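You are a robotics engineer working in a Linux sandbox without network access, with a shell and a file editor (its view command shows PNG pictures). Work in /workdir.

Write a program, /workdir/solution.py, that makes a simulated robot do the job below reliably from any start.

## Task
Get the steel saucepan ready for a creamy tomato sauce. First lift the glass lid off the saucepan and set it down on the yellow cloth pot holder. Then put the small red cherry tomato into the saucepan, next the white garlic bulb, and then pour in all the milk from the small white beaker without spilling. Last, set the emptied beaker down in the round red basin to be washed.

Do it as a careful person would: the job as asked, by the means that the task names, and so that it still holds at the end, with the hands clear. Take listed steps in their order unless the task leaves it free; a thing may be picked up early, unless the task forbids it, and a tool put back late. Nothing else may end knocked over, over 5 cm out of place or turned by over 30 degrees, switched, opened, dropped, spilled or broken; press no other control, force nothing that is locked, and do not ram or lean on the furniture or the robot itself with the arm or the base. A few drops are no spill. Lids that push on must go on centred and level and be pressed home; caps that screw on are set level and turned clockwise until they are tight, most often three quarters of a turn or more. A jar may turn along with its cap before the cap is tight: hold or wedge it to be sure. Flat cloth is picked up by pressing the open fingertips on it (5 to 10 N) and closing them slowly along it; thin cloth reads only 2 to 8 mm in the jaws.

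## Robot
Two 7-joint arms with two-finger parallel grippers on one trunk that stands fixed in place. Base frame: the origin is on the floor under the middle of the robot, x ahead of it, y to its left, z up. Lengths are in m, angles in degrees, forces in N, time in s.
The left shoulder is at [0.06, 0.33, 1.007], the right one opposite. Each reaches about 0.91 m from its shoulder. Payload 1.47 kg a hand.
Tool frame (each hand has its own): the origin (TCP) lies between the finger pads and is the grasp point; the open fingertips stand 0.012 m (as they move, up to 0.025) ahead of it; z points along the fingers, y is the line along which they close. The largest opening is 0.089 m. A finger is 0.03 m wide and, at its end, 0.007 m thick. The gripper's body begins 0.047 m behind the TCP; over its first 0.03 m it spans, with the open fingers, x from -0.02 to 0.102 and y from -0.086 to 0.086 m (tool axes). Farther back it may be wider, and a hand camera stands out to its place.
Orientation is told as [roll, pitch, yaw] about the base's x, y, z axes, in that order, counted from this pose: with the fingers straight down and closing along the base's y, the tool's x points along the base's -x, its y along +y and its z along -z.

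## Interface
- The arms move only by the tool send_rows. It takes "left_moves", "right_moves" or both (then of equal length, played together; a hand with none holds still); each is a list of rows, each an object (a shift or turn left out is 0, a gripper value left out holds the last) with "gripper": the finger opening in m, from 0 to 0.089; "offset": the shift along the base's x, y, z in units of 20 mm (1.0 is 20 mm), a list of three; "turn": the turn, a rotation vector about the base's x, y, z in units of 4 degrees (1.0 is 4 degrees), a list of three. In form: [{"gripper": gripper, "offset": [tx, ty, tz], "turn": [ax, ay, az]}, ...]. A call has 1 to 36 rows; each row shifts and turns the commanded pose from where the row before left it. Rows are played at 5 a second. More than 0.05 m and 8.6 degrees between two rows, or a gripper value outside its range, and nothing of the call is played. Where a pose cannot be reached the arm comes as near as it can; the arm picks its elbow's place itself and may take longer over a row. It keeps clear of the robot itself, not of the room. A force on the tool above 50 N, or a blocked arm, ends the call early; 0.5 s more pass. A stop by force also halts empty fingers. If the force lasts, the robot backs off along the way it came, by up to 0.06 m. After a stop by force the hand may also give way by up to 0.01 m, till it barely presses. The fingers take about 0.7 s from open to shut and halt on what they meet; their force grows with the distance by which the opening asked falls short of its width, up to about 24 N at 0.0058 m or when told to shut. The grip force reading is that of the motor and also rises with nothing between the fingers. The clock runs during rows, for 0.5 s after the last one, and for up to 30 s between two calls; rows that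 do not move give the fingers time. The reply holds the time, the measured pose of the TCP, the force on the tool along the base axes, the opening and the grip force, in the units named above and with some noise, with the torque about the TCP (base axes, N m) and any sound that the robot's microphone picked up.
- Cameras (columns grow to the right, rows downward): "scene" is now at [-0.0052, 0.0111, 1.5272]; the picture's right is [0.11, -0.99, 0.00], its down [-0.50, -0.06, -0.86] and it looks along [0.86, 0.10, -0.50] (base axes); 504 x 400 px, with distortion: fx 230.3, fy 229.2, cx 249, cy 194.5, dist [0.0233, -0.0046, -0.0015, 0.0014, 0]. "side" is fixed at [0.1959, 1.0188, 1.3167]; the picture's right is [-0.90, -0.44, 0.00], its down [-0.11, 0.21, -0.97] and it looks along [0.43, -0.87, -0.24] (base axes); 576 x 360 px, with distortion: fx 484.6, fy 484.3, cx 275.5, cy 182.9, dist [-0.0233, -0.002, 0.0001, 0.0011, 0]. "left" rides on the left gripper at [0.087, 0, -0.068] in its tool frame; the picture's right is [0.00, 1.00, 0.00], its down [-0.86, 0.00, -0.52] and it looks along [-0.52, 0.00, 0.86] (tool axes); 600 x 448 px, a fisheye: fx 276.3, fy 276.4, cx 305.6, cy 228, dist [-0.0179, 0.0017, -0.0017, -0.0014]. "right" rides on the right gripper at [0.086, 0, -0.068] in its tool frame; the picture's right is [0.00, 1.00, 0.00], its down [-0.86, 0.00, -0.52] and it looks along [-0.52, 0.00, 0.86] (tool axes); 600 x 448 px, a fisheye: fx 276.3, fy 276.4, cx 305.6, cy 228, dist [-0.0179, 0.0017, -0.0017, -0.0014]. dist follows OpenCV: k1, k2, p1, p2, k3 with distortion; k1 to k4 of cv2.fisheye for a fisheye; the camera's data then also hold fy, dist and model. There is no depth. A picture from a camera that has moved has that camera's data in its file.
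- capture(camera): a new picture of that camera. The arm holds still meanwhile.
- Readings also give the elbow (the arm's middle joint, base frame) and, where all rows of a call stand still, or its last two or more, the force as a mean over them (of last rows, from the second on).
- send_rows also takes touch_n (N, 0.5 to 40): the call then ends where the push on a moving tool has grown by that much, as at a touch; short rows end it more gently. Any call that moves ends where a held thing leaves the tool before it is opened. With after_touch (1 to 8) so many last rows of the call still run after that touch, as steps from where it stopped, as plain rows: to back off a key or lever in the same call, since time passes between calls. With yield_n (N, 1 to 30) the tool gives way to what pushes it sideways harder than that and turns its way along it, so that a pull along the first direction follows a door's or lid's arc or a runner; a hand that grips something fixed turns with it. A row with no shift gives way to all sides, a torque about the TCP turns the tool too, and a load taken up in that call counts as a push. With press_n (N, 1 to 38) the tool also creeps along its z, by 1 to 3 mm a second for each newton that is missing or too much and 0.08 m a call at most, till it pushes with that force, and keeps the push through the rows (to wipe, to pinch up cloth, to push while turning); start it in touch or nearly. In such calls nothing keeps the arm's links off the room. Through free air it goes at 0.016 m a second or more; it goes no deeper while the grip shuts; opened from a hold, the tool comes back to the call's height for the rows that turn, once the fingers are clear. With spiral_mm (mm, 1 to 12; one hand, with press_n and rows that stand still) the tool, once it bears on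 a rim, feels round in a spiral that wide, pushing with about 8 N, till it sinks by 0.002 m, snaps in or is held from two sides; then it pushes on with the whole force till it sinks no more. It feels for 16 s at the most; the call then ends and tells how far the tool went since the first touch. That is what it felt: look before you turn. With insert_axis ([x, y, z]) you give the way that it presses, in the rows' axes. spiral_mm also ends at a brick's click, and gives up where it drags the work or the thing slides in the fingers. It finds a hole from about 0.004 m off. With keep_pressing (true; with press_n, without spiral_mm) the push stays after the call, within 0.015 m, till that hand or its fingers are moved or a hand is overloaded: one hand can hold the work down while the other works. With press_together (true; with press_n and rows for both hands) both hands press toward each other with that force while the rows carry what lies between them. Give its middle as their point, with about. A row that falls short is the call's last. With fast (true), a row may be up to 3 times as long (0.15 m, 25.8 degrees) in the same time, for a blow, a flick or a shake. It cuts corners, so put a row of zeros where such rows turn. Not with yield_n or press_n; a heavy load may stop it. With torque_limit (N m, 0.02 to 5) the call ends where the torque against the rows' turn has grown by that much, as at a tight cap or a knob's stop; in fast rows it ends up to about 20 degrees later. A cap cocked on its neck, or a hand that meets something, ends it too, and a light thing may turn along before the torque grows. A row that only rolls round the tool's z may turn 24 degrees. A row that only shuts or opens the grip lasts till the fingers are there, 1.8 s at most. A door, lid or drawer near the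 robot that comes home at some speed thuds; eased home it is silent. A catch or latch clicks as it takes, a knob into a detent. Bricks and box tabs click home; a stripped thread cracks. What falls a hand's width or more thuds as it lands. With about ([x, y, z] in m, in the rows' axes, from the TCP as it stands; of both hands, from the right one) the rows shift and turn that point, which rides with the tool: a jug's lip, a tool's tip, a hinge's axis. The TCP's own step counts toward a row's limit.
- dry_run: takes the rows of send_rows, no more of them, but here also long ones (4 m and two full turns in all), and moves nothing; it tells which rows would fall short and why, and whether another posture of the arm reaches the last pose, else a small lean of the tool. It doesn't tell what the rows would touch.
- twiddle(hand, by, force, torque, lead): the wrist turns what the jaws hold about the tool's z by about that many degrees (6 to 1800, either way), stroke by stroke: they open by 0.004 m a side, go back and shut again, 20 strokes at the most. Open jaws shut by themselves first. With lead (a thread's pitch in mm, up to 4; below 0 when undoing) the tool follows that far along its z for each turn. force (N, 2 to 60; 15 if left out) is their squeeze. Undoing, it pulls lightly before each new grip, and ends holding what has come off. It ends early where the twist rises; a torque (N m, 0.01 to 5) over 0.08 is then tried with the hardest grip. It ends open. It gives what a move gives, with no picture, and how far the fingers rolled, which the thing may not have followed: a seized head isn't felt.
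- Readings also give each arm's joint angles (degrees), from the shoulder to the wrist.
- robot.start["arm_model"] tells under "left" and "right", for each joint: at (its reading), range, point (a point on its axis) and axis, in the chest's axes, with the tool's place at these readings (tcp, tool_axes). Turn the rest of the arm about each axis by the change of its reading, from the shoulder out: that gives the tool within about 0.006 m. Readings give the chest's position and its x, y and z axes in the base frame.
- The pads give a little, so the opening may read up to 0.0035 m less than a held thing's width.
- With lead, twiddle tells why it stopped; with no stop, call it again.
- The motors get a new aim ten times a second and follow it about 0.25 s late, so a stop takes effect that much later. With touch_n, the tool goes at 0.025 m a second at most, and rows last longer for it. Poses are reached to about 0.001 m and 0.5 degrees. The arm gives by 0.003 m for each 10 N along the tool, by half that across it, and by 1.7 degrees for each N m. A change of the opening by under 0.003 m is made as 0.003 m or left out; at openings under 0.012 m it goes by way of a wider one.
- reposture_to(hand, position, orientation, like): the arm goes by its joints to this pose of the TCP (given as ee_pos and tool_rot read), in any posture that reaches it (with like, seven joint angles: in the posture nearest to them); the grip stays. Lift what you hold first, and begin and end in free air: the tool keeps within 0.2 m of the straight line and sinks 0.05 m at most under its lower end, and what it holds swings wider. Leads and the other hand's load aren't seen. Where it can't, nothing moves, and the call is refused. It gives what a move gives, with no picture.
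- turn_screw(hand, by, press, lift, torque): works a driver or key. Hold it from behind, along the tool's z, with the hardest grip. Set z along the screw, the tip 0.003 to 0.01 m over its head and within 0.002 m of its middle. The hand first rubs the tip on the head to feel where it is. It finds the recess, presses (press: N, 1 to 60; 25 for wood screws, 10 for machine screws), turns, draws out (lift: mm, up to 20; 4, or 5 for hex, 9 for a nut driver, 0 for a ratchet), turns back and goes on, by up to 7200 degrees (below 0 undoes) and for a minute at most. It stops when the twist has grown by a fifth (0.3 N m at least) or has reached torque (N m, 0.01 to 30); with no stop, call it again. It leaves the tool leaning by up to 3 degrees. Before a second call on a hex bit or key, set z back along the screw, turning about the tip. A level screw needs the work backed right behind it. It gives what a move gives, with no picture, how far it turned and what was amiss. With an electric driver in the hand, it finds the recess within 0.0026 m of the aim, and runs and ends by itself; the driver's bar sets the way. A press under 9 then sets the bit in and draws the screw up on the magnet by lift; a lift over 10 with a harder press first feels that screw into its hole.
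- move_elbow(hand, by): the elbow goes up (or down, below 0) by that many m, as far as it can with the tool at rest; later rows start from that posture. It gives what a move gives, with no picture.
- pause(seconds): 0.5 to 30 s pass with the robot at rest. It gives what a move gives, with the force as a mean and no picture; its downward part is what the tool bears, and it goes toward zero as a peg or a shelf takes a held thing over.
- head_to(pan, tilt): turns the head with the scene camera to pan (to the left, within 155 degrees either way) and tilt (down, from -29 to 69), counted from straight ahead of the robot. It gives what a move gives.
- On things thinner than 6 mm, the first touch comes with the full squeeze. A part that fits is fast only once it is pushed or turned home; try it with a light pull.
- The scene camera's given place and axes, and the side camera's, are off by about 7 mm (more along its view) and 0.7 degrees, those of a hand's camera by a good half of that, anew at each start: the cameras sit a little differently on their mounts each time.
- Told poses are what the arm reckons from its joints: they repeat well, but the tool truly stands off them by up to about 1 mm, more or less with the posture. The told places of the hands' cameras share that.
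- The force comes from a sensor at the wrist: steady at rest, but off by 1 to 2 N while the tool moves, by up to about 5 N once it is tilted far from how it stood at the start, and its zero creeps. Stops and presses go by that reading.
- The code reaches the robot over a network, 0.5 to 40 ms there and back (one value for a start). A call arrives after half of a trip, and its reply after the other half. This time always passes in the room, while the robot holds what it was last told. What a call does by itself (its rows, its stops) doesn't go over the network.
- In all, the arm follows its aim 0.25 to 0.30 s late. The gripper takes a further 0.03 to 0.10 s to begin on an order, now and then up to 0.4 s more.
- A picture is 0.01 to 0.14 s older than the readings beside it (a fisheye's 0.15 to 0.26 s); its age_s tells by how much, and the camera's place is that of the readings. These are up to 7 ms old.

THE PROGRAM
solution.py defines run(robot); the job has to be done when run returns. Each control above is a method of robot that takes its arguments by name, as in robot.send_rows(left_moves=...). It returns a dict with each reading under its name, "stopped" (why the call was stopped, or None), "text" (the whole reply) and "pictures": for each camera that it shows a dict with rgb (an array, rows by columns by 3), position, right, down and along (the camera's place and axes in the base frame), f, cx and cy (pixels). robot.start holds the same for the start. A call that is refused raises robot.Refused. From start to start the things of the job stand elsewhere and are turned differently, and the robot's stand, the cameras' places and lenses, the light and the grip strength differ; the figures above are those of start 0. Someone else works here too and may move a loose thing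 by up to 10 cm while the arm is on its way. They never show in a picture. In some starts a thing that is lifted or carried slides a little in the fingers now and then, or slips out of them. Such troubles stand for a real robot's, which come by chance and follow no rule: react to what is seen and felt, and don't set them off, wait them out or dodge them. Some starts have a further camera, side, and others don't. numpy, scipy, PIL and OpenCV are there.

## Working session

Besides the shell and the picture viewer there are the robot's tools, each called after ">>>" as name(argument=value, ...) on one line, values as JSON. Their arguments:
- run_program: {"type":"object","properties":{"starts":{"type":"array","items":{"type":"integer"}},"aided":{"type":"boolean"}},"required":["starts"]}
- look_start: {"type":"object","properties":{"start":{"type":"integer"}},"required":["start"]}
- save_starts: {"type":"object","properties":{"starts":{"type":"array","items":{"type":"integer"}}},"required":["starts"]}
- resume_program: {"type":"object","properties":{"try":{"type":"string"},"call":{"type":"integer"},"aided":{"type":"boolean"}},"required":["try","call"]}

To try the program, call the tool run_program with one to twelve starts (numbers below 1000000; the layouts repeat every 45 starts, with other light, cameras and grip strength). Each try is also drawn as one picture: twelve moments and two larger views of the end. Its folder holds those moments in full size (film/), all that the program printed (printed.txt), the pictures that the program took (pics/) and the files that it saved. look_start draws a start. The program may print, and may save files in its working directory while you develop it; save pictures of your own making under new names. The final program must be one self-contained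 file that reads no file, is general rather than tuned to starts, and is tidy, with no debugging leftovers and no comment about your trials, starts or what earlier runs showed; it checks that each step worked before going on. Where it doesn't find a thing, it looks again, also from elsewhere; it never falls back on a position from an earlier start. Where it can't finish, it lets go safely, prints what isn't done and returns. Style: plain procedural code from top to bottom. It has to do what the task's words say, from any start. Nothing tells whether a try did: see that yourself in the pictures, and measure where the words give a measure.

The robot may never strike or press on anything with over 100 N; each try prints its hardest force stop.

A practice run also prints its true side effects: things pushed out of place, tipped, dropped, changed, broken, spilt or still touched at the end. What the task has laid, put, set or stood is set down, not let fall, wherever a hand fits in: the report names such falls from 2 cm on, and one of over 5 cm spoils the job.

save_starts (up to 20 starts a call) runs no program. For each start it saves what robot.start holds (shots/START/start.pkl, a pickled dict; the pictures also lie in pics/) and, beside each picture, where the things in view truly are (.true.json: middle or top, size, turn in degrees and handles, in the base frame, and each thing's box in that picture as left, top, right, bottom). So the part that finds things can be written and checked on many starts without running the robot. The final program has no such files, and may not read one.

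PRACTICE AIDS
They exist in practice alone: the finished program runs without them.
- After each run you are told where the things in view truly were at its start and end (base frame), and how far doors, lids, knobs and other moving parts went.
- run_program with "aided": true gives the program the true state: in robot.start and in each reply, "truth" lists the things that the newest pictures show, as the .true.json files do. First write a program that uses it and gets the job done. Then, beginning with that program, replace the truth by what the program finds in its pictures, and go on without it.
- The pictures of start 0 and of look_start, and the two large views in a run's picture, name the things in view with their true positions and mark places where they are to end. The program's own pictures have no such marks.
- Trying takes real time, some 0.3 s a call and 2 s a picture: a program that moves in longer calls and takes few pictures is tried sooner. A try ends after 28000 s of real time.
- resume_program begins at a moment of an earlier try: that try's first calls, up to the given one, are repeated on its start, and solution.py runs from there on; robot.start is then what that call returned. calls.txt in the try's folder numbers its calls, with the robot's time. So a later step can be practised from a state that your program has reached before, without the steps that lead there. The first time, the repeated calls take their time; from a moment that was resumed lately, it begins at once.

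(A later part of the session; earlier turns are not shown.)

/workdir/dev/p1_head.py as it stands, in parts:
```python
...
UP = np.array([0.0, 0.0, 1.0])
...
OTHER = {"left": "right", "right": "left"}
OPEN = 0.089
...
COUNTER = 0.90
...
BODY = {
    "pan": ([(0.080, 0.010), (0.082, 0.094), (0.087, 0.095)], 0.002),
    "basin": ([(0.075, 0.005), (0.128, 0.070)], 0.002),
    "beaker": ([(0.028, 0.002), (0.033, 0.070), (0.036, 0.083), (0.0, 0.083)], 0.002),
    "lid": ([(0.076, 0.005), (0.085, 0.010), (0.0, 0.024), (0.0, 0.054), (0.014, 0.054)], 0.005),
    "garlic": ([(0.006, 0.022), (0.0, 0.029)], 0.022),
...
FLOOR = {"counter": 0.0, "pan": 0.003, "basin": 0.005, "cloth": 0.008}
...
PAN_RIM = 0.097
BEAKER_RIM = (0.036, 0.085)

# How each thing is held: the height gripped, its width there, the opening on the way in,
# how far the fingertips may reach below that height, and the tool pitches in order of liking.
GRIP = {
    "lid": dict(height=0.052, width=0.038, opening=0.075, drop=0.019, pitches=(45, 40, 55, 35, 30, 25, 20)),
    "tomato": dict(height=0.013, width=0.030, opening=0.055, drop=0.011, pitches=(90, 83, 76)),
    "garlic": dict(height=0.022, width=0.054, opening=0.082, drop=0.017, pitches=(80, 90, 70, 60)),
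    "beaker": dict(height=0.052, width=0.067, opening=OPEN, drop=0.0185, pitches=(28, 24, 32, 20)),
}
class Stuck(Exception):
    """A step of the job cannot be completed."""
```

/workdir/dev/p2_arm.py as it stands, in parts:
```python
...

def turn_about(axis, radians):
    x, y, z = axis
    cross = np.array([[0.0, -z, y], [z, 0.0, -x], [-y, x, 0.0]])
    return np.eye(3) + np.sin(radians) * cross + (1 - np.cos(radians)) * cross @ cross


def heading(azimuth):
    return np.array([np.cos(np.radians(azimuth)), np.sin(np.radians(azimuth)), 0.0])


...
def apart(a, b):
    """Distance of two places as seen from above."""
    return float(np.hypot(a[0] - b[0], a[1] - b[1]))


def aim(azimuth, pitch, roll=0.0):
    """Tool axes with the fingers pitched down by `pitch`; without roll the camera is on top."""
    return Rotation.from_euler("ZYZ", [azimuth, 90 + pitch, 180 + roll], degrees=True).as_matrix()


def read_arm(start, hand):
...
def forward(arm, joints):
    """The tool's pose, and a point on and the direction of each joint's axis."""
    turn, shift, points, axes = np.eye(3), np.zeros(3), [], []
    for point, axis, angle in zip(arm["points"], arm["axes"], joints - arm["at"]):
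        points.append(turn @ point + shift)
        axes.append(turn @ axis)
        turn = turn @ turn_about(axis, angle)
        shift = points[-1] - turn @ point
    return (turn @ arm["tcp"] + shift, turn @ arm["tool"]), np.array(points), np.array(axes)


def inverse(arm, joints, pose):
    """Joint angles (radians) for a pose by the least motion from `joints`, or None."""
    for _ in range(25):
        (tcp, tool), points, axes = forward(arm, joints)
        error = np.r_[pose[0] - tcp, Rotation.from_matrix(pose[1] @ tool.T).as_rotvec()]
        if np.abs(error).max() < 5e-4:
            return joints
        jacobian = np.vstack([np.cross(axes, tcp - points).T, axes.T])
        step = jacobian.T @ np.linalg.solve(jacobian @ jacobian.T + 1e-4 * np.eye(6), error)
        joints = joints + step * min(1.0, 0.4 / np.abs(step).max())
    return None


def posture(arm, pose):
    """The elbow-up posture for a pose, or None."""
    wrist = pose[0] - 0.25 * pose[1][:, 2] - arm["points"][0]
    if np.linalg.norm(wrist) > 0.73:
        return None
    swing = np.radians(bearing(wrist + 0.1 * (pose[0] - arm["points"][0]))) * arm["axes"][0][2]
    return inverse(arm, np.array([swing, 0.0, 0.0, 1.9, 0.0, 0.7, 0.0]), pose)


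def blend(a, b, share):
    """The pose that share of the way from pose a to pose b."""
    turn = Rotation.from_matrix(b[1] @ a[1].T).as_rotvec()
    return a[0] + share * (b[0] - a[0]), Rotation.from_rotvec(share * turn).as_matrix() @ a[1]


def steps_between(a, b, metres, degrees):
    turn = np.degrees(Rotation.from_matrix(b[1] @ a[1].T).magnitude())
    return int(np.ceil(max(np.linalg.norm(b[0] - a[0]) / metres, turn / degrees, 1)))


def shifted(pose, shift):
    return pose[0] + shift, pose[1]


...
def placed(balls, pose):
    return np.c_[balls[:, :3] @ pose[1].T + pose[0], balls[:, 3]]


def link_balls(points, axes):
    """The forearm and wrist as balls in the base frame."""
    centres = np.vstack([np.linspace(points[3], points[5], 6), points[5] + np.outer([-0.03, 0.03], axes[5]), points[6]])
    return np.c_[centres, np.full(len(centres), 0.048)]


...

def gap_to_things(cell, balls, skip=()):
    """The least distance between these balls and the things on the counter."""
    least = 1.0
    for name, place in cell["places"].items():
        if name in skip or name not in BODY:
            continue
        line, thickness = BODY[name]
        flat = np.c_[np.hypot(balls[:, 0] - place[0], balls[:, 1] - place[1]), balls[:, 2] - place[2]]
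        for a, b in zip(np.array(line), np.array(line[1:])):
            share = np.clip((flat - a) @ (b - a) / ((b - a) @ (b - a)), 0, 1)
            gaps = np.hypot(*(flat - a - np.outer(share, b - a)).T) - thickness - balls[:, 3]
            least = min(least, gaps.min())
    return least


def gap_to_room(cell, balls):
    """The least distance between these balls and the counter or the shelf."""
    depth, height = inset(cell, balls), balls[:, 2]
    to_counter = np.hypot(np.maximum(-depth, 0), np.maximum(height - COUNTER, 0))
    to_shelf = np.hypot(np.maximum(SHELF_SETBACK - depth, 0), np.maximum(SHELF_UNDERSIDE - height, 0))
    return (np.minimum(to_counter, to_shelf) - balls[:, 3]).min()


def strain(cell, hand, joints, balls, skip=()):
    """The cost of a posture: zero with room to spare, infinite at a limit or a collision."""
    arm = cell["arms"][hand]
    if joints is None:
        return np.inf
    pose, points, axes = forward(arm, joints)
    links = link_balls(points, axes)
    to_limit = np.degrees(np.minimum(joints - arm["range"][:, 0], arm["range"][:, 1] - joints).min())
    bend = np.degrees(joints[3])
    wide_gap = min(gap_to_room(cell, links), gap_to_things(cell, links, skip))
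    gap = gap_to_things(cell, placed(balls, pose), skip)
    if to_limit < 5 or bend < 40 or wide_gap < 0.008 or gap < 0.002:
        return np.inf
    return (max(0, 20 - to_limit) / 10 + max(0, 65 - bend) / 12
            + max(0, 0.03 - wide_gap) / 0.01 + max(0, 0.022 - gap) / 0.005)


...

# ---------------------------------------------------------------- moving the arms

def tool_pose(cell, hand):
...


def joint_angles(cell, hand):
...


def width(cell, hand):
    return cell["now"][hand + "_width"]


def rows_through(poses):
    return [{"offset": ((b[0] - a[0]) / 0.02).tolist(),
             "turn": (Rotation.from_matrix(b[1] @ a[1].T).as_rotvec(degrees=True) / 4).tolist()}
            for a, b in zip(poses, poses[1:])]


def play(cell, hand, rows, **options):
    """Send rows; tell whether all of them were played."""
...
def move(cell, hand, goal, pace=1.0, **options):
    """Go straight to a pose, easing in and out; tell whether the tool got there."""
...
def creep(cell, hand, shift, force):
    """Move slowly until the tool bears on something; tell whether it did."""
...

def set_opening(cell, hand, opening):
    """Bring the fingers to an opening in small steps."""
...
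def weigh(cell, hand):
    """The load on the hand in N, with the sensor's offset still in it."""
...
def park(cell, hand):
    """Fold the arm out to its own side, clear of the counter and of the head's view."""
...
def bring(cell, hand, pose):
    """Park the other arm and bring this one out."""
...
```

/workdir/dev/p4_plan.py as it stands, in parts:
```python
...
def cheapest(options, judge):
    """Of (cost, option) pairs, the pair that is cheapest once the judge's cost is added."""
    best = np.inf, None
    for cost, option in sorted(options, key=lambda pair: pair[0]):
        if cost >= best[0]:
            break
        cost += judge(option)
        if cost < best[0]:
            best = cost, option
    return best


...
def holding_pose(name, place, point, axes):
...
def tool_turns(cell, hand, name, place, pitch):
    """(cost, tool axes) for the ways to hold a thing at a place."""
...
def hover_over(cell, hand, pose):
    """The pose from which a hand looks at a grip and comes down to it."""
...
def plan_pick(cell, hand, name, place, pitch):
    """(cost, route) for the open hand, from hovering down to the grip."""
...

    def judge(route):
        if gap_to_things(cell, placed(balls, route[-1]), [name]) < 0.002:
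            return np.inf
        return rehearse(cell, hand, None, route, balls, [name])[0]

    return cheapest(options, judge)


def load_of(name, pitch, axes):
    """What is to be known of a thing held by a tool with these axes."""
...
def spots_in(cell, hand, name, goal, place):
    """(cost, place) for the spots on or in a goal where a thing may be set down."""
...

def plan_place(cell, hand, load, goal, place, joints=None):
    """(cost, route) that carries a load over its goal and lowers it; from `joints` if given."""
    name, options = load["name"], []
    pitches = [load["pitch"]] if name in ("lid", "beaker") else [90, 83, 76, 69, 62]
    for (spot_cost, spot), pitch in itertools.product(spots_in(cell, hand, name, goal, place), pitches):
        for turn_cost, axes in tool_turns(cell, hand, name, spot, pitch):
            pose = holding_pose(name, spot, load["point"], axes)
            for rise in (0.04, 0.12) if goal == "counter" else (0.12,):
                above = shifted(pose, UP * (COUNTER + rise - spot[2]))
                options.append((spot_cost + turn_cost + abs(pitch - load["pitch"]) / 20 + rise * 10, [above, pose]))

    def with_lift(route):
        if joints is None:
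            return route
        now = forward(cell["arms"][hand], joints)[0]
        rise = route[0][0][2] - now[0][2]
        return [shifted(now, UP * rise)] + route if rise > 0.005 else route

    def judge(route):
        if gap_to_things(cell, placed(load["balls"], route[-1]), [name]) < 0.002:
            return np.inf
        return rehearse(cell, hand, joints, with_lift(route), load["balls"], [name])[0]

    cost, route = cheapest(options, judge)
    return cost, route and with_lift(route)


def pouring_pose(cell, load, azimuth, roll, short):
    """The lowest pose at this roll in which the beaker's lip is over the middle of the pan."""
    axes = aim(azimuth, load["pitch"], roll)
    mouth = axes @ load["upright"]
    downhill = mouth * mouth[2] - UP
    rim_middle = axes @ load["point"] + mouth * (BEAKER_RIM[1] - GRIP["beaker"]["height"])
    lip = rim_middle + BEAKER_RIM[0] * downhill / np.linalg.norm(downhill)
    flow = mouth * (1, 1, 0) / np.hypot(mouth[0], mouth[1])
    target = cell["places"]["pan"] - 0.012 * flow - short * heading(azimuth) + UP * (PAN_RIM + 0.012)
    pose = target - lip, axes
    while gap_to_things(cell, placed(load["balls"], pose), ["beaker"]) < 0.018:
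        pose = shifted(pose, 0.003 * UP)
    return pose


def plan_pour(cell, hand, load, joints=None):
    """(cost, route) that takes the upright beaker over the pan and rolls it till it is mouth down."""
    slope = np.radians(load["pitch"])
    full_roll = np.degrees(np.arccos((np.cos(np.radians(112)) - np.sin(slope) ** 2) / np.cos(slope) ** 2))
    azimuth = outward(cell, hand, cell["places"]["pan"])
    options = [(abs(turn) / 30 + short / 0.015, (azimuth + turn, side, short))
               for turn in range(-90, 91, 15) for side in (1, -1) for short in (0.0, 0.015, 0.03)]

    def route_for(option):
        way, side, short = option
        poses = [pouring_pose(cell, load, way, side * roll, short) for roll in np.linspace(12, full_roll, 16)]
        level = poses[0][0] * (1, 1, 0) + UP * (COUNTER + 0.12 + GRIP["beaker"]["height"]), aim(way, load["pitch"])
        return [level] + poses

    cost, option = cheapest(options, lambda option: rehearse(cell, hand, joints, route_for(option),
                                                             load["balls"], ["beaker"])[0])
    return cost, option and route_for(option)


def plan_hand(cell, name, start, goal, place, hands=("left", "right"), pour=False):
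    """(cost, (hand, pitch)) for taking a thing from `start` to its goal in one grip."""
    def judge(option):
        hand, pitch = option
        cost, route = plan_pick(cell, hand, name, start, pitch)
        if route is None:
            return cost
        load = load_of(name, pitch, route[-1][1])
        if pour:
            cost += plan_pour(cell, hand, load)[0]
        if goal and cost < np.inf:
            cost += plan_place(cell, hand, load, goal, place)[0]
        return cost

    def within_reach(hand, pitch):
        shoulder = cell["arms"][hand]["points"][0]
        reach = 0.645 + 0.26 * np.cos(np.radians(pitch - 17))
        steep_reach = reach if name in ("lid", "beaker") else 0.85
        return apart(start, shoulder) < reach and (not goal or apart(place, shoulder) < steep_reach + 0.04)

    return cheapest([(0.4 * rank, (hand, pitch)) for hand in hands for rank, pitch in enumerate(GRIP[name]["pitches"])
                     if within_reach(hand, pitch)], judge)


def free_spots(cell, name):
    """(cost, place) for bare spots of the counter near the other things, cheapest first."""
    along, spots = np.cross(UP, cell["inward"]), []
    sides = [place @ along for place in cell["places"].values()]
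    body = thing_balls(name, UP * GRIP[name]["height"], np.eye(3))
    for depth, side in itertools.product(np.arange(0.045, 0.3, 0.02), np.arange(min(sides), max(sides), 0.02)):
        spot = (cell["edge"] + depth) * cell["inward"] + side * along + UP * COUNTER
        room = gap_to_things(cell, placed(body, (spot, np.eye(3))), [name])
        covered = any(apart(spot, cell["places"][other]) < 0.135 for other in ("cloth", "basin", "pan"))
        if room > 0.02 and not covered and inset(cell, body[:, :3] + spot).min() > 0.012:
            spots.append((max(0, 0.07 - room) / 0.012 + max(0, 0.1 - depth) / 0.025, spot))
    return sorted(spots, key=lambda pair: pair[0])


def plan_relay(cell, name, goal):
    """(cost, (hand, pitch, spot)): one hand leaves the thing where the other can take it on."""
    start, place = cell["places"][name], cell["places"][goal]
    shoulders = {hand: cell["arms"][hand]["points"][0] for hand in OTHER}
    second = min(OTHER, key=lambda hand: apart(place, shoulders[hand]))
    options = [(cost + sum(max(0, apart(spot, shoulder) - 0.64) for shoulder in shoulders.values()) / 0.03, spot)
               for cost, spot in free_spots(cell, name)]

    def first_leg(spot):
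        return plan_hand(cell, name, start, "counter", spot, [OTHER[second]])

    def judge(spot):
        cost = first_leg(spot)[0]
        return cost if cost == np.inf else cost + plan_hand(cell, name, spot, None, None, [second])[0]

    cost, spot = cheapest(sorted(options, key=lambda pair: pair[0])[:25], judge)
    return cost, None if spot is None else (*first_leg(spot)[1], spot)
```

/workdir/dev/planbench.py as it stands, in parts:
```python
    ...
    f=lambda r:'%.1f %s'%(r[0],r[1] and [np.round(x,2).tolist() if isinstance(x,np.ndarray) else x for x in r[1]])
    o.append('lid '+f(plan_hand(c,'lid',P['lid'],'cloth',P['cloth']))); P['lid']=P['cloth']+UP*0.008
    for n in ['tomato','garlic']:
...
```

```bash
cd /workdir; python3 - <<'E'
import re
p=open('dev/p2_arm.py').read()
p=p.replace('''def turn_about(axis, radians):
    x, y, z = axis
    cross = np.array([[0.0, -z, y], [z, 0.0, -x], [-y, x, 0.0]])
    return np.eye(3) + np.sin(radians) * cross + (1 - np.cos(radians)) * cross @ cross
''','''def turn_matrix(vector):
    return cv2.Rodrigues(vector)[0]


def turn_between(a, b):
    """The rotation vector (radians) that takes axes a to axes b."""
    return cv2.Rodrigues(b @ a.T)[0].ravel()
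''')
p=p.replace("turn = turn @ turn_about(axis, angle)","turn = turn @ turn_matrix(axis * angle)")
p=p.replace("error = np.r_[pose[0] - tcp, Rotation.from_matrix(pose[1] @ tool.T).as_rotvec()]","error = np.concatenate([pose[0] - tcp, turn_between(tool, pose[1])])")
p=p.replace('''    turn = Rotation.from_matrix(b[1] @ a[1].T).as_rotvec()
    return a[0] + share * (b[0] - a[0]), Rotation.from_rotvec(share * turn).as_matrix() @ a[1]''','''    return a[0] + share * (b[0] - a[0]), turn_matrix(share * turn_between(a[1], b[1])) @ a[1]''')
p=p.replace("turn = np.degrees(Rotation.from_matrix(b[1] @ a[1].T).magnitude())","turn = np.degrees(np.linalg.norm(turn_between(a[1], b[1])))")
p=p.replace('''    return [{"offset": ((b[0] - a[0]) / 0.02).tolist(),
             "turn": (Rotation.from_matrix(b[1] @ a[1].T).as_rotvec(degrees=True) / 4).tolist()}''','''    return [{"offset": ((b[0] - a[0]) / 0.02).tolist(), "turn": (np.degrees(turn_between(a[1], b[1])) / 4).tolist()}''')
p=p.replace('''    return Rotation.from_euler("ZYZ", [azimuth, 90 + pitch, 180 + roll], degrees=True).as_matrix()''','''    first, second, third = np.radians([azimuth, 90 + pitch, 180 + roll])
    return turn_matrix(first * UP) @ turn_matrix(np.array([0.0, second, 0.0])) @ turn_matrix(third * UP)''')
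a=p.index('def gap_to_things');b=p.index('def gap_to_room')
p=p[:a]+'''def gap_to_things(cell, balls, skip=()):
    """The least distance between these balls and the things on the counter, up to 0.08."""
    least = 0.08
    for name, place in cell["places"].items():
        if name in skip or name not in BODY:
            continue
        line, thickness = np.array(BODY[name][0]), BODY[name][1]
        flat = np.hypot(balls[:, 0] - place[0], balls[:, 1] - place[1]) + 1j * (balls[:, 2] - place[2])
        near = np.maximum(flat.real - line[:, 0].max(), flat.imag - line[:, 1].max()) < least + thickness + balls[:, 3]
        if near.any():
            corners = line[:, :1] + 1j * line[:, 1:]
            offsets, sides = flat[near] - corners[:-1], np.diff(corners, axis=0)
            gaps = np.abs(offsets - np.clip((offsets / sides).real, 0, 1) * sides) - balls[near, 3]
            least = min(least, gaps.min() - thickness)
    return least


'''+p[b:]
p=p.replace("return np.c_[balls[:, :3] @ pose[1].T + pose[0], balls[:, 3]]","return np.column_stack([balls[:, :3] @ pose[1].T + pose[0], balls[:, 3]])")
p=p.replace('''    centres = np.vstack([np.linspace(points[3], points[5], 6), points[5] + np.outer([-0.03, 0.03], axes[5]), points[6]])
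    return np.c_[centres, np.full(len(centres), 0.048)]''','''    forearm = points[3] + np.outer([0, 0.2, 0.4, 0.6, 0.8], points[5] - points[3])
    centres = np.vstack([forearm, points[5] + np.outer([-0.03, 0.03], axes[5]), points[6]])
    return np.column_stack([centres, np.full(len(centres), 0.048)])''')
a=p.index('def strain');b=p.index('# ---------------------------------------------------------------- moving')
p=p[:a]+'''def crowding(gap):
    """The cost of a gap between the hand, or its load, and a thing."""
    return np.inf if gap < 0.002 else max(0, 0.022 - gap) / 0.005


def strain(cell, hand, joints, balls, skip=()):
    """The cost of a posture: zero with room to spare, infinite at a limit or a collision."""
    arm = cell["arms"][hand]
    if joints is None:
        return np.inf
    pose, points, axes = forward(arm, joints)
    links = link_balls(points, axes)
    to_limit = np.degrees(np.minimum(joints - arm["range"][:, 0], arm["range"][:, 1] - joints).min())
    bend = np.degrees(joints[3])
    link_gap = min(gap_to_room(cell, links), gap_to_things(cell, links, skip))
    if to_limit < 5 or bend < 40 or link_gap < 0.008:
        return np.inf
    return (max(0, 20 - to_limit) / 10 + max(0, 65 - bend) / 12 + max(0, 0.03 - link_gap) / 0.01
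            + crowding(gap_to_things(cell, placed(balls, pose), skip)))


def rehearse(cell, hand, joints, route, balls, skip=(), limit=np.inf):
    """The worst strain along a route, from `joints` if given; infinite once it reaches `limit`."""
    arm = cell["arms"][hand]
    if crowding(gap_to_things(cell, placed(balls, route[-1]), skip)) >= limit:
        return np.inf
    if not all(within_stretch(arm, pose) for pose in route):
        return np.inf
    joints = posture(arm, route[0]) if joints is None else joints
    worst = strain(cell, hand, joints, balls, skip)
    if worst >= limit:
        return np.inf
    for a, b in zip([forward(arm, joints)[0]] + route, route):
        count = steps_between(a, b, 0.02, 10)
        for step in range(1, count + 1):
            joints = inverse(arm, joints, blend(a, b, step / count))
            worst = max(worst, strain(cell, hand, joints, balls, skip))
            if worst >= limit:
                return np.inf
    return worst


'''+p[b:]
p=p.replace('''def posture(arm, pose):
    """The elbow-up posture for a pose, or None."""
    wrist = pose[0] - 0.25 * pose[1][:, 2] - arm["points"][0]
    if np.linalg.norm(wrist) > 0.73:
        return None
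''','''def within_stretch(arm, pose):
    """Whether the wrist, which circles the tool's axis, can be near enough to the shoulder."""
    shoulder = (arm["points"][0] - pose[0]) @ pose[1]
    return np.hypot(np.hypot(shoulder[0], shoulder[1]) - 0.076, shoulder[2] + 0.247) < 0.645


def posture(arm, pose):
    """The elbow-up posture for a pose, or None."""
    wrist = pose[0] - 0.25 * pose[1][:, 2] - arm["points"][0]
''')
open('dev/p2_arm.py','w').write(p)

h=open('dev/p1_head.py').read()
h=h.replace("opening=0.082, drop=0.017, pitches=(80, 90, 70, 60)","opening=0.082, drop=0.013, pitches=(83, 90, 76, 69)")
h=h.replace("BEAKER_RIM = (0.036, 0.085)\n","BEAKER_RIM = (0.036, 0.085)\nLAST_BIT = 0.012  # the end of each set-down, made by touch\n")
open('dev/p1_head.py','w').write(h)

p=open('dev/p4_plan.py').read()
p=p.replace('''    """Of (cost, option) pairs, the pair that is cheapest once the judge's cost is added."""''','''    """Of (cost, option) pairs, the cheapest once judge(option, limit) is added; (inf, None) if none will do."""''')
p=p.replace("if cost >= best[0]:\n            break\n        cost += judge(option)","if cost >= best[0] - 0.2:\n            break\n        cost += judge(option, best[0] - cost)")
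p=p.replace('''
    def judge(route):
        if gap_to_things(cell, placed(balls, route[-1]), [name]) < 0.002:
            return np.inf
        return rehearse(cell, hand, None, route, balls, [name])[0]

    return cheapest(options, judge)
''','''    return cheapest(options, lambda route, limit: rehearse(cell, hand, None, route, balls, [name], limit))
''')
a=p.index('def plan_place');b=p.index('def pouring_pose')
p=p[:a]+'''def plan_place(cell, hand, load, goal, place, joints=None):
    """(cost, route) that carries a load over its goal and lowers it nearly there; from `joints` if given."""
    name, arm, options = load["name"], cell["arms"][hand], []
    pitches = [load["pitch"]] if name in ("lid", "beaker") else [90, 83, 76, 69, 62]
    now = None if joints is None else forward(arm, joints)[0]
    for (spot_cost, spot), pitch in itertools.product(spots_in(cell, hand, name, goal, place), pitches):
        for turn_cost, axes in tool_turns(cell, hand, name, spot, pitch):
            pose = holding_pose(name, spot, load["point"], axes)
            for rise in (0.04, 0.12) if goal == "counter" else (0.12,):
                route = [shifted(pose, UP * (COUNTER + rise - spot[2])), shifted(pose, UP * LAST_BIT)]
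                if now and route[0][0][2] > now[0][2] + 0.005:
                    route.insert(0, shifted(now, UP * (route[0][0][2] - now[0][2])))
                options.append((spot_cost + turn_cost + abs(pitch - load["pitch"]) / 20 + rise * 10, route))

    def judge(route, limit):
        landed = placed(load["balls"], shifted(route[-1], -UP * LAST_BIT))
        snug = max(0, 0.012 - gap_to_things(cell, landed, [name])) / 0.004
        return snug + rehearse(cell, hand, joints, route, load["balls"], [name], limit - snug)

    return cheapest(options, judge)


'''+p[b:]
p=p.replace('''    cost, option = cheapest(options, lambda option: rehearse(cell, hand, joints, route_for(option),
                                                             load["balls"], ["beaker"])[0])
''','''    def judge(option, limit):
        return rehearse(cell, hand, joints, route_for(option), load["balls"], ["beaker"], limit)

    cost, option = cheapest(options, judge)
''')
p=p.replace('''    while gap_to_things(cell, placed(load["balls"], pose), ["beaker"]) < 0.018:
        pose = shifted(pose, 0.003 * UP)
    return pose''','''    while (gap := gap_to_things(cell, placed(load["balls"], pose), ["beaker"])) < 0.02:
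        pose = shifted(pose, (0.022 - gap) * UP)
    return pose''')
a=p.index('def plan_hand');b=p.index('def free_spots')
p=p[:a]+'''def plan_hand(cell, name, start, hands, goal=None, place=None, pour=False):
    """(cost, (hand, pitch)) for picking a thing up at `start` and, in that grip, pouring it and setting it down."""
    def judge(option, limit):
        hand, pitch = option
        cost, route = plan_pick(cell, hand, name, start, pitch)
        if cost < limit:
            load = load_of(name, pitch, route[-1][1])
            cost += plan_place(cell, hand, load, goal, place)[0] if goal else 0
            cost += plan_pour(cell, hand, load)[0] if pour and cost < limit else 0
        return cost

    return cheapest([(0.4 * rank, (hand, pitch)) for hand in hands for rank, pitch in enumerate(GRIP[name]["pitches"])],
                    judge)


'''+p[b:]
a=p.index('def plan_relay')
p=p[:a]+'''def nearer_hand(cell, place):
    return min(OTHER, key=lambda hand: apart(place, cell["arms"][hand]["points"][0]))


def plan_relay(cell, name, taker):
    """(cost, spot) where the other hand may leave a thing for the taker."""
    shoulders = [arm["points"][0] for arm in cell["arms"].values()]
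    options = [(cost + sum(max(0, apart(spot, shoulder) - 0.64) for shoulder in shoulders) / 0.03, spot)
               for cost, spot in free_spots(cell, name)]

    def judge(spot, limit):
        cost = plan_hand(cell, name, spot, [taker])[0]
        return cost + plan_hand(cell, name, spot, [OTHER[taker]])[0] if cost < limit else cost

    return cheapest(sorted(options, key=lambda pair: pair[0])[:30], judge)

'''
open('dev/p4_plan.py','w').write(p)
p=open('dev/planbench.py').read()
a=p.index("    o.append('lid '")
p=p[:a]+'''    o.append('lid '+f(plan_hand(c,'lid',P['lid'],OTHER,'cloth',P['cloth']))); P['lid']=P['cloth']+UP*0.008
    for n in ['tomato','garlic']:
        h=nearer_hand(c,P['pan'])
        r=plan_hand(c,n,P[n],[h]); o.append(n[:3]+' '+f(r))
        if r[1] is None:
            r0=plan_hand(c,n,P[n],[OTHER[h]]);r=plan_relay(c,n,h); o[-1]=n[:3]+' relay %.1f %.1f %s'%(r0[0],r[0],np.round(r[1][:2],2) if r[1] is not None else None)
            if r[1] is not None: P[n]=r[1]; r=plan_hand(c,n,P[n],[h]); o.append(f(r))
        if r[1]:
            h,p=r[1]; rt=plan_pick(c,h,n,P[n],p)[1]; l=load_of(n,p,rt[-1][1]); cc,rt=plan_place(c,h,l,'pan',P['pan'])
            if rt:
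                P[n]=rt[-1][0]+rt[-1][1]@l['point']-UP*(GRIP[n]['height']+LAST_BIT); o.append('in %.1f r%.3f'%(cc,apart(P[n],P['pan'])))
            else: o.append('NOPAN')
    o.append('beaker '+f(plan_hand(c,'beaker',P['beaker'],OTHER,'basin',P['basin'],pour=True)))
    print(s,' | '.join(o).replace("'",''),'%.0fs'%(time.time()-t),flush=True)
'''
open('dev/planbench.py','w').write(p)
E
export OMP_NUM_THREADS=1 OPENBLAS_NUM_THREADS=1
(timeout 550 python3 dev/planbench.py $(seq 0 2 44) > /tmp/p0.txt 2>&1 & timeout 550 python3 dev/planbench.py $(seq 1 2 44) > /tmp/p1.txt 2>&1; wait); sort -n /tmp/p0.txt /tmp/p1.txt | sed 's/left/L/g;s/right/R/g;s/[][,]//g'
```

```text
0 lid 2.9 R 40 | tom relay 0.0 1.0  0.6  -0.01 | 0.0 L 90 | in 5.6 r0.030 | gar 0.8 L 76 | in 8.8 r0.015 | beaker 2.9 L 32 21s
1 lid 2.9 R 40 | tom relay 0.0 1.5  0.6  -0.03 | 0.4 L 90 | in 5.6 r0.030 | gar 1.5 L 69 | in 9.0 r0.015 | beaker 2.8 L 32 22s
2 lid 1.2 R 45 | tom 2.8 L 76 | in 4.7 r0.030 | gar 0.6 L 83 | in 8.7 r0.015 | beaker 2.3 R 32 16s
3 lid 2.9 R 40 | tom relay 0.0 4.2  0.6  -0.12 | 1.1 L 76 | in 4.7 r0.030 | gar 0.5 L 83 | in 8.7 r0.015 | beaker 2.9 L 32 26s
4 lid 2.6 L 40 | tom relay 0.0 2.0  0.6  -0.06 | 0.6 L 83 | in 5.2 r0.030 | gar 0.0 L 83 | in 8.7 r0.015 | beaker 3.4 L 32 25s
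5 lid 1.5 R 45 | tom 2.8 L 90 | in 5.6 r0.030 | gar 0.0 L 83 | in 8.7 r0.015 | beaker 2.3 R 28 12s
6 lid 3.2 R 30 | tom 2.7 L 76 | in 4.7 r0.030 | gar 0.8 L 76 | in 9.7 r0.015 | beaker 2.2 L 28 18s
7 lid 1.5 R 45 | tom 2.5 L 76 | in 4.7 r0.030 | gar 0.0 L 83 | in 8.7 r0.015 | beaker 2.3 R 28 14s
8 lid 2.9 R 40 | tom 0.8 L 76 | in 4.7 r0.030 | gar 1.2 L 83 | in 8.7 r0.015 | beaker 2.8 L 32 22s
9 lid 1.5 R 45 | tom 1.1 L 76 | in 4.7 r0.030 | gar 1.2 L 69 | in 9.0 r0.015 | beaker 2.3 R 28 19s
10 lid 1.5 R 45 | tom 2.1 L 76 | in 4.7 r0.030 | gar 0.2 L 83 | in 8.7 r0.015 | beaker 2.3 R 28 16s
11 lid 1.5 R 45 | tom 0.3 L 90 | in 5.6 r0.030 | gar 2.5 L 69 | in 9.0 r0.015 | beaker 2.2 R 28 17s
12 lid 2.9 R 40 | tom 1.2 L 76 | in 4.7 r0.030 | gar 0.5 L 83 | in 8.7 r0.015 | beaker 3.0 L 32 16s
13 lid 1.5 R 45 | tom 1.9 L 76 | in 4.7 r0.030 | gar 0.2 L 83 | in 8.7 r0.015 | beaker 2.3 R 28 14s
14 lid 1.3 L 45 | tom 0.0 L 90 | in 5.6 r0.030 | gar 0.0 L 83 | in 8.7 r0.015 | beaker 4.9 L 32 15s
15 lid 2.9 R 40 | tom relay 0.0 2.8  0.62 -0.01 | 0.4 L 83 | in 5.2 r0.030 | gar 0.0 L 83 | in 8.7 r0.015 | beaker 2.9 L 32 19s
16 lid 1.2 R 45 | tom relay 0.0 6.7  0.56 -0.19 | 0.8 L 76 | in 4.7 r0.030 | gar 1.5 L 83 | in 8.7 r0.015 | beaker 2.3 R 32 18s
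17 lid 1.5 R 45 | tom 0.9 L 83 | in 5.2 r0.030 | gar 2.4 L 69 | in 9.0 r0.015 | beaker 2.3 R 28 19s
18 lid 2.9 R 40 | tom 3.0 L 76 | in 4.7 r0.030 | gar 0.0 L 83 | in 8.7 r0.015 | beaker 3.1 L 28 17s
19 lid 1.5 R 45 | tom relay 0.0 6.9  0.56 -0.2  | 1.1 L 76 | in 4.7 r0.030 | gar 0.0 L 83 | in 8.7 r0.015 | beaker 2.3 R 28 24s
20 lid 1.2 R 45 | tom 1.9 L 76 | in 4.7 r0.030 | gar 2.6 L 83 | in 8.7 r0.015 | beaker 2.3 R 32 17s
21 lid 1.5 R 45 | tom relay 0.0 5.0  0.6  -0.14 | 1.3 L 76 | in 4.7 r0.030 | gar 0.2 L 83 | in 8.7 r0.015 | beaker 2.3 R 28 22s
22 lid 1.5 R 45 | tom 0.8 L 76 | in 4.7 r0.030 | gar 3.0 L 69 | in 9.0 r0.015 | beaker 2.6 R 28 12s
23 lid 2.9 R 40 | tom 1.0 L 83 | in 5.2 r0.030 | gar 0.5 L 83 | in 8.7 r0.015 | beaker 2.8 L 28 21s
24 lid 2.9 R 40 | tom 0.8 L 76 | in 4.7 r0.030 | gar 0.0 L 83 | in 8.7 r0.015 | beaker 2.8 L 28 21s
25 lid 1.6 R 40 | tom relay 0.0 10.4  0.71 -0.01 | 2.3 L 76 | in 4.7 r0.030 | gar 1.1 L 76 | in 9.7 r0.015 | beaker 2.5 R 28 18s
26 lid 1.3 L 45 | tom 0.0 L 90 | in 5.6 r0.030 | gar 0.2 L 83 | in 8.7 r0.015 | beaker 4.8 L 32 16s
27 lid 1.2 R 45 | tom 0.0 R 90 | in 5.6 r0.030 | gar 0.8 R 83 | in 8.7 r0.015 | beaker 4.0 R 32 20s
28 lid 2.9 R 40 | tom 1.3 L 76 | in 4.7 r0.030 | gar 0.2 L 83 | in 8.7 r0.015 | beaker 2.8 L 28 25s
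29 lid 1.5 R 45 | tom relay 0.5 4.1  0.56 -0.11 | 0.4 L 83 | in 5.2 r0.030 | gar 3.1 L 69 | in 9.0 r0.015 | beaker 2.3 R 28 25s
30 lid 2.9 R 40 | tom 2.1 L 76 | in 4.7 r0.030 | gar 0.0 L 83 | in 8.7 r0.015 | beaker 2.9 L 32 22s
31 lid 3.0 R 40 | tom relay 0.0 2.6 0.62 0.02 | 0.5 L 90 | in 5.6 r0.030 | gar 0.0 L 83 | in 8.7 r0.015 | beaker 2.9 L 32 30s
32 lid 1.2 R 45 | tom 2.8 L 76 | in 4.7 r0.030 | gar 0.3 L 83 | in 8.7 r0.015 | beaker 2.3 R 28 24s
33 lid 1.2 R 45 | tom relay 0.8 3.6  0.58 -0.11 | 0.7 L 83 | in 5.2 r0.030 | gar 2.2 L 69 | in 9.0 r0.015 | beaker 2.3 R 28 25s
34 lid 1.2 R 45 | tom relay 0.0 6.2  0.56 -0.19 | 0.8 L 76 | in 4.7 r0.030 | gar 0.3 L 83 | in 8.7 r0.015 | beaker 2.3 R 32 28s
35 lid 1.5 R 45 | tom relay 0.0 6.4  0.56 -0.2  | 1.1 L 76 | in 4.7 r0.030 | gar 0.2 L 83 | in 8.7 r0.015 | beaker 2.3 R 28 31s
36 lid 3.0 R 40 | tom 0.6 L 83 | in 5.2 r0.030 | gar 0.8 L 76 | in 8.8 r0.015 | beaker 2.7 L 28 28s
37 lid 1.5 R 45 | tom 1.6 L 83 | in 5.2 r0.030 | gar relay 0.0 1.8 0.58 0.06 | 0.1 L 83 | in 8.7 r0.015 | beaker 2.3 R 28 23s
38 lid 1.5 R 45 | tom 2.1 L 76 | in 4.7 r0.030 | gar relay 0.0 2.7  0.58 -0.1  | 0.0 L 83 | in 8.7 r0.015 | beaker 2.3 R 28 22s
39 lid 1.2 R 45 | tom relay 0.0 8.0  0.56 -0.21 | 1.4 L 76 | in 4.7 r0.030 | gar 0.2 L 83 | in 8.7 r0.015 | beaker 2.3 R 32 28s
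40 lid 1.2 R 45 | tom 0.8 L 76 | in 4.7 r0.030 | gar 0.9 L 83 | in 8.7 r0.015 | beaker 2.3 R 32 19s
41 lid 3.2 R 30 | tom 1.9 L 76 | in 4.7 r0.030 | gar 0.6 L 83 | in 9.5 r0.015 | beaker 3.4 L 28 23s
42 lid 1.5 R 45 | tom relay 0.4 2.2 0.62 0.06 | 0.3 L 90 | in 5.6 r0.030 | gar 0.0 L 83 | in 8.7 r0.015 | beaker 3.0 R 28 24s
43 lid 3.2 R 30 | tom relay 0.5 4.7  0.61 -0.06 | 0.6 L 83 | in 5.2 r0.030 | gar 1.2 L 69 | in 10.0 r0.015 | beaker 2.2 L 28 26s
44 lid 1.3 L 45 | tom 0.0 L 90 | in 5.6 r0.030 | gar 0.0 L 83 | in 8.7 r0.015 | beaker 5.3 L 32 20s
```

```bash
cd /workdir; cat > dev/p5_job.py <<'E'

# ---------------------------------------------------------------- handling things

def holds(cell, hand, name):
    return abs(width(cell, hand) - GRIP[name]["width"]) < 0.011


def pick_up(cell, name, hand, pitch):
    """Grip a thing; return the load, or None with the hand open and back above the counter."""
    place = cell["places"][name]
    route = plan_pick(cell, hand, name, place, pitch)[1]
    bring(cell, hand, route[0])
    set_opening(cell, hand, GRIP[name]["opening"])
    for pose in route[1:]:
        seen = look(cell, hand)
        shift = cell["places"][name] - place
        if name not in seen or np.linalg.norm(shift) > 0.02:
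            break
        if not move(cell, hand, shifted(pose, shift), pace=0.6, **({"touch_n": 8} if pose is route[-1] else {})):
            break
    else:
        load = load_of(name, pitch, route[-1][1])
        load["tare"] = weigh(cell, hand)
        set_opening(cell, hand, GRIP[name]["width"] + 0.007)
        play(cell, hand, [{"gripper": 0.0}] + [{}] * 3)
        if holds(cell, hand, name):
            cell["load"] = hand, load
            return load
        set_opening(cell, hand, GRIP[name]["opening"])
    back_off(cell, hand)
    return None


def back_off(cell, hand, distance=0.05):
    """Draw the open hand back along its fingers, then up to where it overlooks the things."""
    pose = tool_pose(cell, hand)
    if pose[0][2] < COUNTER + 0.155:
        if distance:
            pose = shifted(pose, -distance * pose[1][:, 2])
            move(cell, hand, pose, pace=0.6)
        move(cell, hand, (hover_over(cell, hand, pose)[0] * (0, 0, 1) + pose[0] * (1, 1, 0), pose[1]))


def carry(cell, hand, load, route):
    """Follow a route with a load; tell whether the hand still has it."""
    for pose in route:
        arrived = move(cell, hand, pose, pace=0.6)
        if not holds(cell, hand, load["name"]):
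            return False
        if not arrived:
            raise Stuck(f"the {hand} hand did not get through with the {load['name']}")
    return True


def set_down(cell, hand, load, goal, spot=None):
    """Carry the load to its goal, lower it till it stands and let go; tell whether that worked."""
    name = load["name"]
    for _ in range(4):
        place = cell["places"][goal] if spot is None else spot
        route = plan_place(cell, hand, load, goal, place, joint_angles(cell, hand))[1]
        if route is None:
            raise Stuck(f"the {name} cannot be brought to the {goal}")
        if not carry(cell, hand, load, route[:-1]):
            return False
        look(cell, hand)
        shift = (cell["places"][goal] if spot is None else spot) - place
        if np.linalg.norm(shift) < 0.015:
            break
    near = shifted(route[-1], shift)
    if move(cell, hand, near, pace=0.5, touch_n=5):
        creep(cell, hand, -UP * (LAST_BIT + 0.004), 3)
    tcp, axes = tool_pose(cell, hand)
    cell["places"][name] = (tcp + axes @ load["point"]) * (1, 1, 0) + UP * (COUNTER + FLOOR[goal])
    set_opening(cell, hand, min(OPEN, width(cell, hand) + (0.009 if goal == "pan" else 0.025)))
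    cell["load"] = None
    back_off(cell, hand, 0.0 if goal == "pan" else 0.05)
    look(cell, hand)
    return True


def pour(cell, hand, load):
    route = plan_pour(cell, hand, load, None)[1]
    now = tool_pose(cell, hand)
    carry(cell, hand, load, [shifted(now, UP * (route[0][0][2] - now[0][2])), route[0]])
    look(cell, hand)
    before = weigh(cell, hand)
    poses = [blend(a, b, share) for a, b in zip(route, route[1:]) for share in np.arange(5) / 5] + [route[-1]]
    for first in range(0, len(poses) - 1, 10):
        play(cell, hand, rows_through([tool_pose(cell, hand)] + poses[first + 1:first + 11]))
        look(cell, "side"); look(cell, hand)
    play(cell, hand, [{}] * 15)
    look(cell, "side"); look(cell, hand)
    play(cell, hand, rows_through([tool_pose(cell, hand)] + poses[::-2]))
    after = weigh(cell, hand)
    look(cell, hand)
    print("weights", load["tare"], before, after)


def move_lid(cell):
    places = cell["places"]
    hand, pitch = plan_hand(cell, "lid", places["lid"], OTHER, "cloth", places["cloth"])[1]
    load = pick_up(cell, "lid", hand, pitch)
    set_down(cell, hand, load, "cloth")


def put_in_pan(cell, name):
    places = cell["places"]
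    taker = nearer_hand(cell, places["pan"])
    choice = plan_hand(cell, name, places[name], [taker])[1]
    if choice is None:
        spot = plan_relay(cell, name, taker)[1]
        hand, pitch = plan_hand(cell, name, places[name], [OTHER[taker]])[1]
        set_down(cell, hand, pick_up(cell, name, hand, pitch), "counter", spot)
        choice = plan_hand(cell, name, places[name], [taker])[1]
    set_down(cell, taker, pick_up(cell, name, *choice), "pan")


def pour_milk(cell):
    places = cell["places"]
    hand, pitch = plan_hand(cell, "beaker", places["beaker"], OTHER, "basin", places["basin"], pour=True)[1]
    load = pick_up(cell, "beaker", hand, pitch)
    pour(cell, hand, load)
    set_down(cell, hand, load, "basin")


def run(robot):
    cell = dict(robot=robot, now=robot.start, arms={hand: read_arm(robot.start, hand) for hand in OTHER},
                places={}, parked=set(), load=None)
    find_counter(cell)
    for hand in OTHER:
        park(cell, hand)
    look(cell, "scene")
    move_lid(cell)
    put_in_pan(cell, "tomato")
    put_in_pan(cell, "garlic")
    pour_milk(cell)
    for hand in OTHER:
        park(cell, hand)
    look(cell, "scene")
E
cat > dev/aid_see.py <<'E'

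NAMES={'saucepan lid':'lid','yellow pot holder':'cloth','cherry tomato':'tomato','garlic bulb':'garlic','milk jug':'beaker','enamel basin':'basin','saucepan':'pan'}
def take_truth(cell,truth):
    seen=set()
    for t in truth:
        n=NAMES.get(t['name'])
        if not n: continue
        p=np.array(t['centre'][:2]+[t['foot_top_z'][0] if 'foot_top_z' in t else 0.9])
        if n=='pan': p=p-0.083*heading(t['yaw'])
        if cell['load'] and cell['load'][1]['name']==n: continue
        cell['places'][n]=p; seen.add(n)
    return seen
def find_counter(cell):
    T={t['name']:t for t in cell['robot'].start['truth']}
    take_truth(cell,T.values())
    cell['inward']=heading(T['saucepan']['yaw']-90); cell['edge']=cell['places']['pan']@cell['inward']-0.165
def look(cell,camera):
    try: r=cell['robot'].capture(camera=camera)
    except Exception as e: return set()
    return take_truth(cell,r['truth'])
E
cat > dev/log_tail.py <<'E'


class _Spy:
    def __init__(s,r): s.r=r; s.start=r.start; s.Refused=r.Refused; s.n=0; s.T={}
    def __getattr__(s,name):
        f=getattr(s.r,name)
        def g(**k):
            s.n+=1
            r=f(**k)
            h=k.get('hand') or ('left' if 'left_moves' in k else 'right' if 'right_moves' in k else getattr(s,'h','left')); s.h=h
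            if name=='capture':
                print(s.n,'capture',k['camera'])
                if 'truth' in r:
                    import json; s.T[s.n]=dict(camera=k['camera'],truth=r['truth'],pos=r['pictures'][k['camera']]['position'].tolist(),now={a:b for a,b in s.last.items() if a.split('_')[0] in('left','right') and '_' in a}); json.dump(s.T,open('truths.json','w'))
            elif name=='dry_run': print(s.n,'dry',r['text'][:200])
            else:
                s.last=r
                extra=[l for l in r['text'].split('\n') if not any(l.startswith(a) for a in ('clock','left','right','chest','head'))]
                rows=k.get(h+'_moves',[])
                print(s.n,name[:6],h[0],len(rows),{a:b for a,b in k.items() if a in('touch_n',)},'t',r['clock'],r[h+'_ee_pos'],r[h+'_tool_rot'],'w',r[h+'_width'],r[h+'_grip_force'],'F',r[h+'_force'],r[h+'_moment'],'q',[round(a) for a in r[h+'_joint angles']],r['stopped'] or '',extra or '')
            return r
        return g
_run=run
def run(robot):
    s=_Spy(robot); s.last=robot.start
    _run(s)
E
cat > dev/build.sh <<'E'
#!/bin/bash
# build.sh [aid] [log]
cd /workdir; see=dev/p3_see.py; tail=""
for a in "$@"; do [ $a = aid ] && see=dev/aid_see.py; [ $a = log ] && tail=dev/log_tail.py; done
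cat dev/p1_head.py dev/p2_arm.py $see dev/p4_plan.py dev/p5_job.py $tail > solution.py
python3 -m py_compile solution.py && wc -l solution.py
E
chmod +x dev/build.sh; dev/build.sh aid log
```

```text
737 solution.py
```

>>> run_program(starts=[0], aided=true)

```text
start 0: the program crashed; ended at 28 s after 16 calls; force stops 0; side effects: saucepan lid is still touched; picture: runs/007_start0/film.png
truly, at the start (base frame, m): saucepan lid middle [0.68, 0.27, 1.015], turned 0.0 degrees; yellow pot holder middle [0.719, -0.255, 0.905], its own corners [[0.797, -0.332, 0.903], [0.797, -0.331, 0.909], [0.612, -0.259, 0.909], [0.611, -0.263, 0.903]], 58% lying open; cherry tomato middle [0.555, -0.307, 0.914], turned 55.0 degrees; saucepan middle [0.68, 0.353, 0.949], turned 90.0 degrees; garlic bulb middle [0.549, -0.197, 0.926], turned -58.0 degrees; milk jug middle [0.554, 0.098, 0.943], turned -171.0 degrees; enamel basin middle [0.834, 0.006, 0.936], turned 91.0 degrees; microwave start button middle [0.72, -0.141, 1.489], slid to -0.0 (shut 0.0, open 0.002); microwave stop button middle [0.72, -0.097, 1.489], slid to -0.0 (shut 0.0, open 0.002)
truly, at the end (base frame, m): saucepan lid middle [0.68, 0.27, 1.015], turned 0.0 degrees; yellow pot holder middle [0.719, -0.255, 0.905], its own corners [[0.797, -0.332, 0.903], [0.797, -0.331, 0.909], [0.612, -0.259, 0.909], [0.611, -0.263, 0.903]], 58% lying open; cherry tomato middle [0.555, -0.307, 0.914], turned 55.0 degrees; saucepan middle [0.68, 0.353, 0.949], turned 90.0 degrees; garlic bulb middle [0.549, -0.197, 0.926], turned -58.0 degrees; milk jug middle [0.554, 0.098, 0.943], turned -171.0 degrees; enamel basin middle [0.834, 0.006, 0.936], turned 91.0 degrees; cooking oil bottle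 middle [0.95, 0.43, 1.015], turned -60.0 degrees
truly, parts that move: microwave start button slides from 0 (shut) to 2 (open) mm: -0 at the start, -0 to -0 on the way, -0 at the end; microwave stop button slides from 0 (shut) to 2 (open) mm: -0 at the start, -0 to -0 on the way, -0 at the end; cooker front left knob turns from 0 (shut) to 160 (open) degrees: 0 at the start, 0 to 0 on the way, 0 at the end; cooker back left knob turns from 0 (shut) to 160 (open) degrees: 0 at the start, 0 to 0 on the way, 0 at the end; cooker back right knob turns from 0 (shut) to 160 (open) degrees: 0 at the start, 0 to 0 on the way, 0 at the end; cooker gas cock turns from 0 (shut) to 90 (open) degrees: 90 at the start, 90 to 90 on the way, 90 at the end; microwave time dial turns from 0 (shut) to 330 (open) degrees: -0 at the start, -0 to -0 on the way, -0 at the end
0.0887 0.1 F [0.1, 0.2, -0.1] [-0.02, 0.01, -0.01] q [24, -26, -18, 99, -6, 100, -94]  
3 repost r 0 {} t 6.8 [0.3437, -0.516, 1.2045] [8.8, 10.6, -161.4] w 0.0887 0.0 F [-0.1, -0.2, -0.4] [0.04, -0.02, 0.01] q [-19, -33, -10, 111, -4, 88, -46]  
4 repost r 0 {} t 8.5 [0.2038, -0.6384, 1.1766] [0.0, 20.0, 115.0] w 0.0887 0.1 F [0.2, 0.1, -0.3] [-0.02, 0.02, 0.0] q [-66, -40, 0, 123, 0, 77, 0]  
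5 capture scene
6 repost r 0 {} t 13.2 [0.4982, -0.5714, 1.1992] [-0.1, 30.1, 151.3] w 0.0887 0.1 F [0.9, -0.3, -0.8] [0.01, 0.06, -0.01] q [-29, -16, 0, 107, 0, 59, 0]  
7 repost r 0 {} t 14.6 [0.7086, -0.2436, 1.1775] [0.0, 40.0, -172.1] w 0.0887 0.0 F [0.6, -0.1, 0.3] [0.01, 0.1, 0.01] q [6, 7, 1, 92, 0, 42, 0]  
8 repost r 0 {} t 16.9 [0.6223, 0.2127, 1.1144] [-0.1, 50.1, -136.2] w 0.0887 0.0 F [-0.2, -0.1, 0.2] [0.0, 0.0, 0.0] q [44, 30, 1, 76, -1, 24, 1]  
9 send_r r 4 {} t 19.4 [0.6212, 0.2137, 1.1146] [-0.1, 50.1, -136.2] w 0.0747 0.1 F [0.1, -0.4, 0.6] [-0.01, 0.06, 0.04] q [44, 30, 1, 76, -1, 24, 1]  
10 capture right
11 send_r r 5 {} t 21.0 [0.6471, 0.238, 1.0763] [-0.1, 50.0, -135.8] w 0.0747 0.1 F [0.0, -0.6, 0.5] [0.02, 0.04, 0.06] q [43, 40, 1, 66, -1, 24, 0]  
12 capture right
13 send_r r 5 {'touch_n': 8} t 23.6 [0.6746, 0.2644, 1.0457] [-0.1, 50.0, -135.7] w 0.0747 0.0 F [-0.1, -0.4, 0.4] [0.0, 0.02, 0.02] q [43, 53, 1, 49, -1, 28, 0]  
14 pause r 0 {} t 25.2 [0.6746, 0.2643, 1.0452] [-0.1, 50.0, -135.7] w 0.0747 0.1 F [0.0, -0.5, 0.6] [0.01, 0.04, 0.05] q [43, 53, 1, 49, -1, 28, 0]  
15 send_r r 5 {} t 26.9 [0.6746, 0.2643, 1.0454] [-0.1, 50.1, -136.2] w 0.0452 0.1 F [0.0, -0.4, 0.9] [0.0, 0.07, 0.05] q [44, 53, 1, 49, -1, 28, 1]  
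16 send_r r 4 {} t 28.5 [0.6745, 0.2644, 1.0467] [0.0, 50.2, -135.9] w 0.0405 23.7 F [0.3, -0.7, 3.0] [0.05, 0.05, 0.13] q [44, 53, 1, 49, -1, 28, 0]  
Traceback (most recent call last):
  File "solution.py", line 737, in run
    _run(s)
    ~~~~^^^
  File "solution.py", line 705, in run
    move_lid(cell)
    ~~~~~~~~^^^^^^
  File "solution.py", line 675, in move_lid
    set_down(cell, hand, load, "cloth")
    ~~~~~~~~^^^^^^^^^^^^^^^^^^^^^^^^^^^
  File "solution.py", line 634, in set_down
    raise Stuck(f"the {name} cannot be brought to the {goal}")
<run_path>.Stuck: the lid cannot be brought to the cloth
```

```bash
cd /workdir; python3 - <<'E'
p=open('dev/p5_job.py').read()
p=p.replace('''        if holds(cell, hand, name):
            cell["load"] = hand, load
            return load
''','''        if holds(cell, hand, name):
            cell["load"] = hand, load
            move(cell, hand, shifted(tool_pose(cell, hand), 0.035 * UP), pace=0.4)
            load["weight"] = weigh(cell, hand) - load["tare"]
            return load
''')
open('dev/p5_job.py','w').write(p)
p=open('dev/log_tail.py').read()
p=p.replace("print(","_log(").replace("class _Spy:","def _log(*a):\n    with open('log.txt','a') as f: print(*a,file=f)\nclass _Spy:")
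open('dev/log_tail.py','w').write(p)
E
dev/build.sh aid log
```

```text
741 solution.py
```

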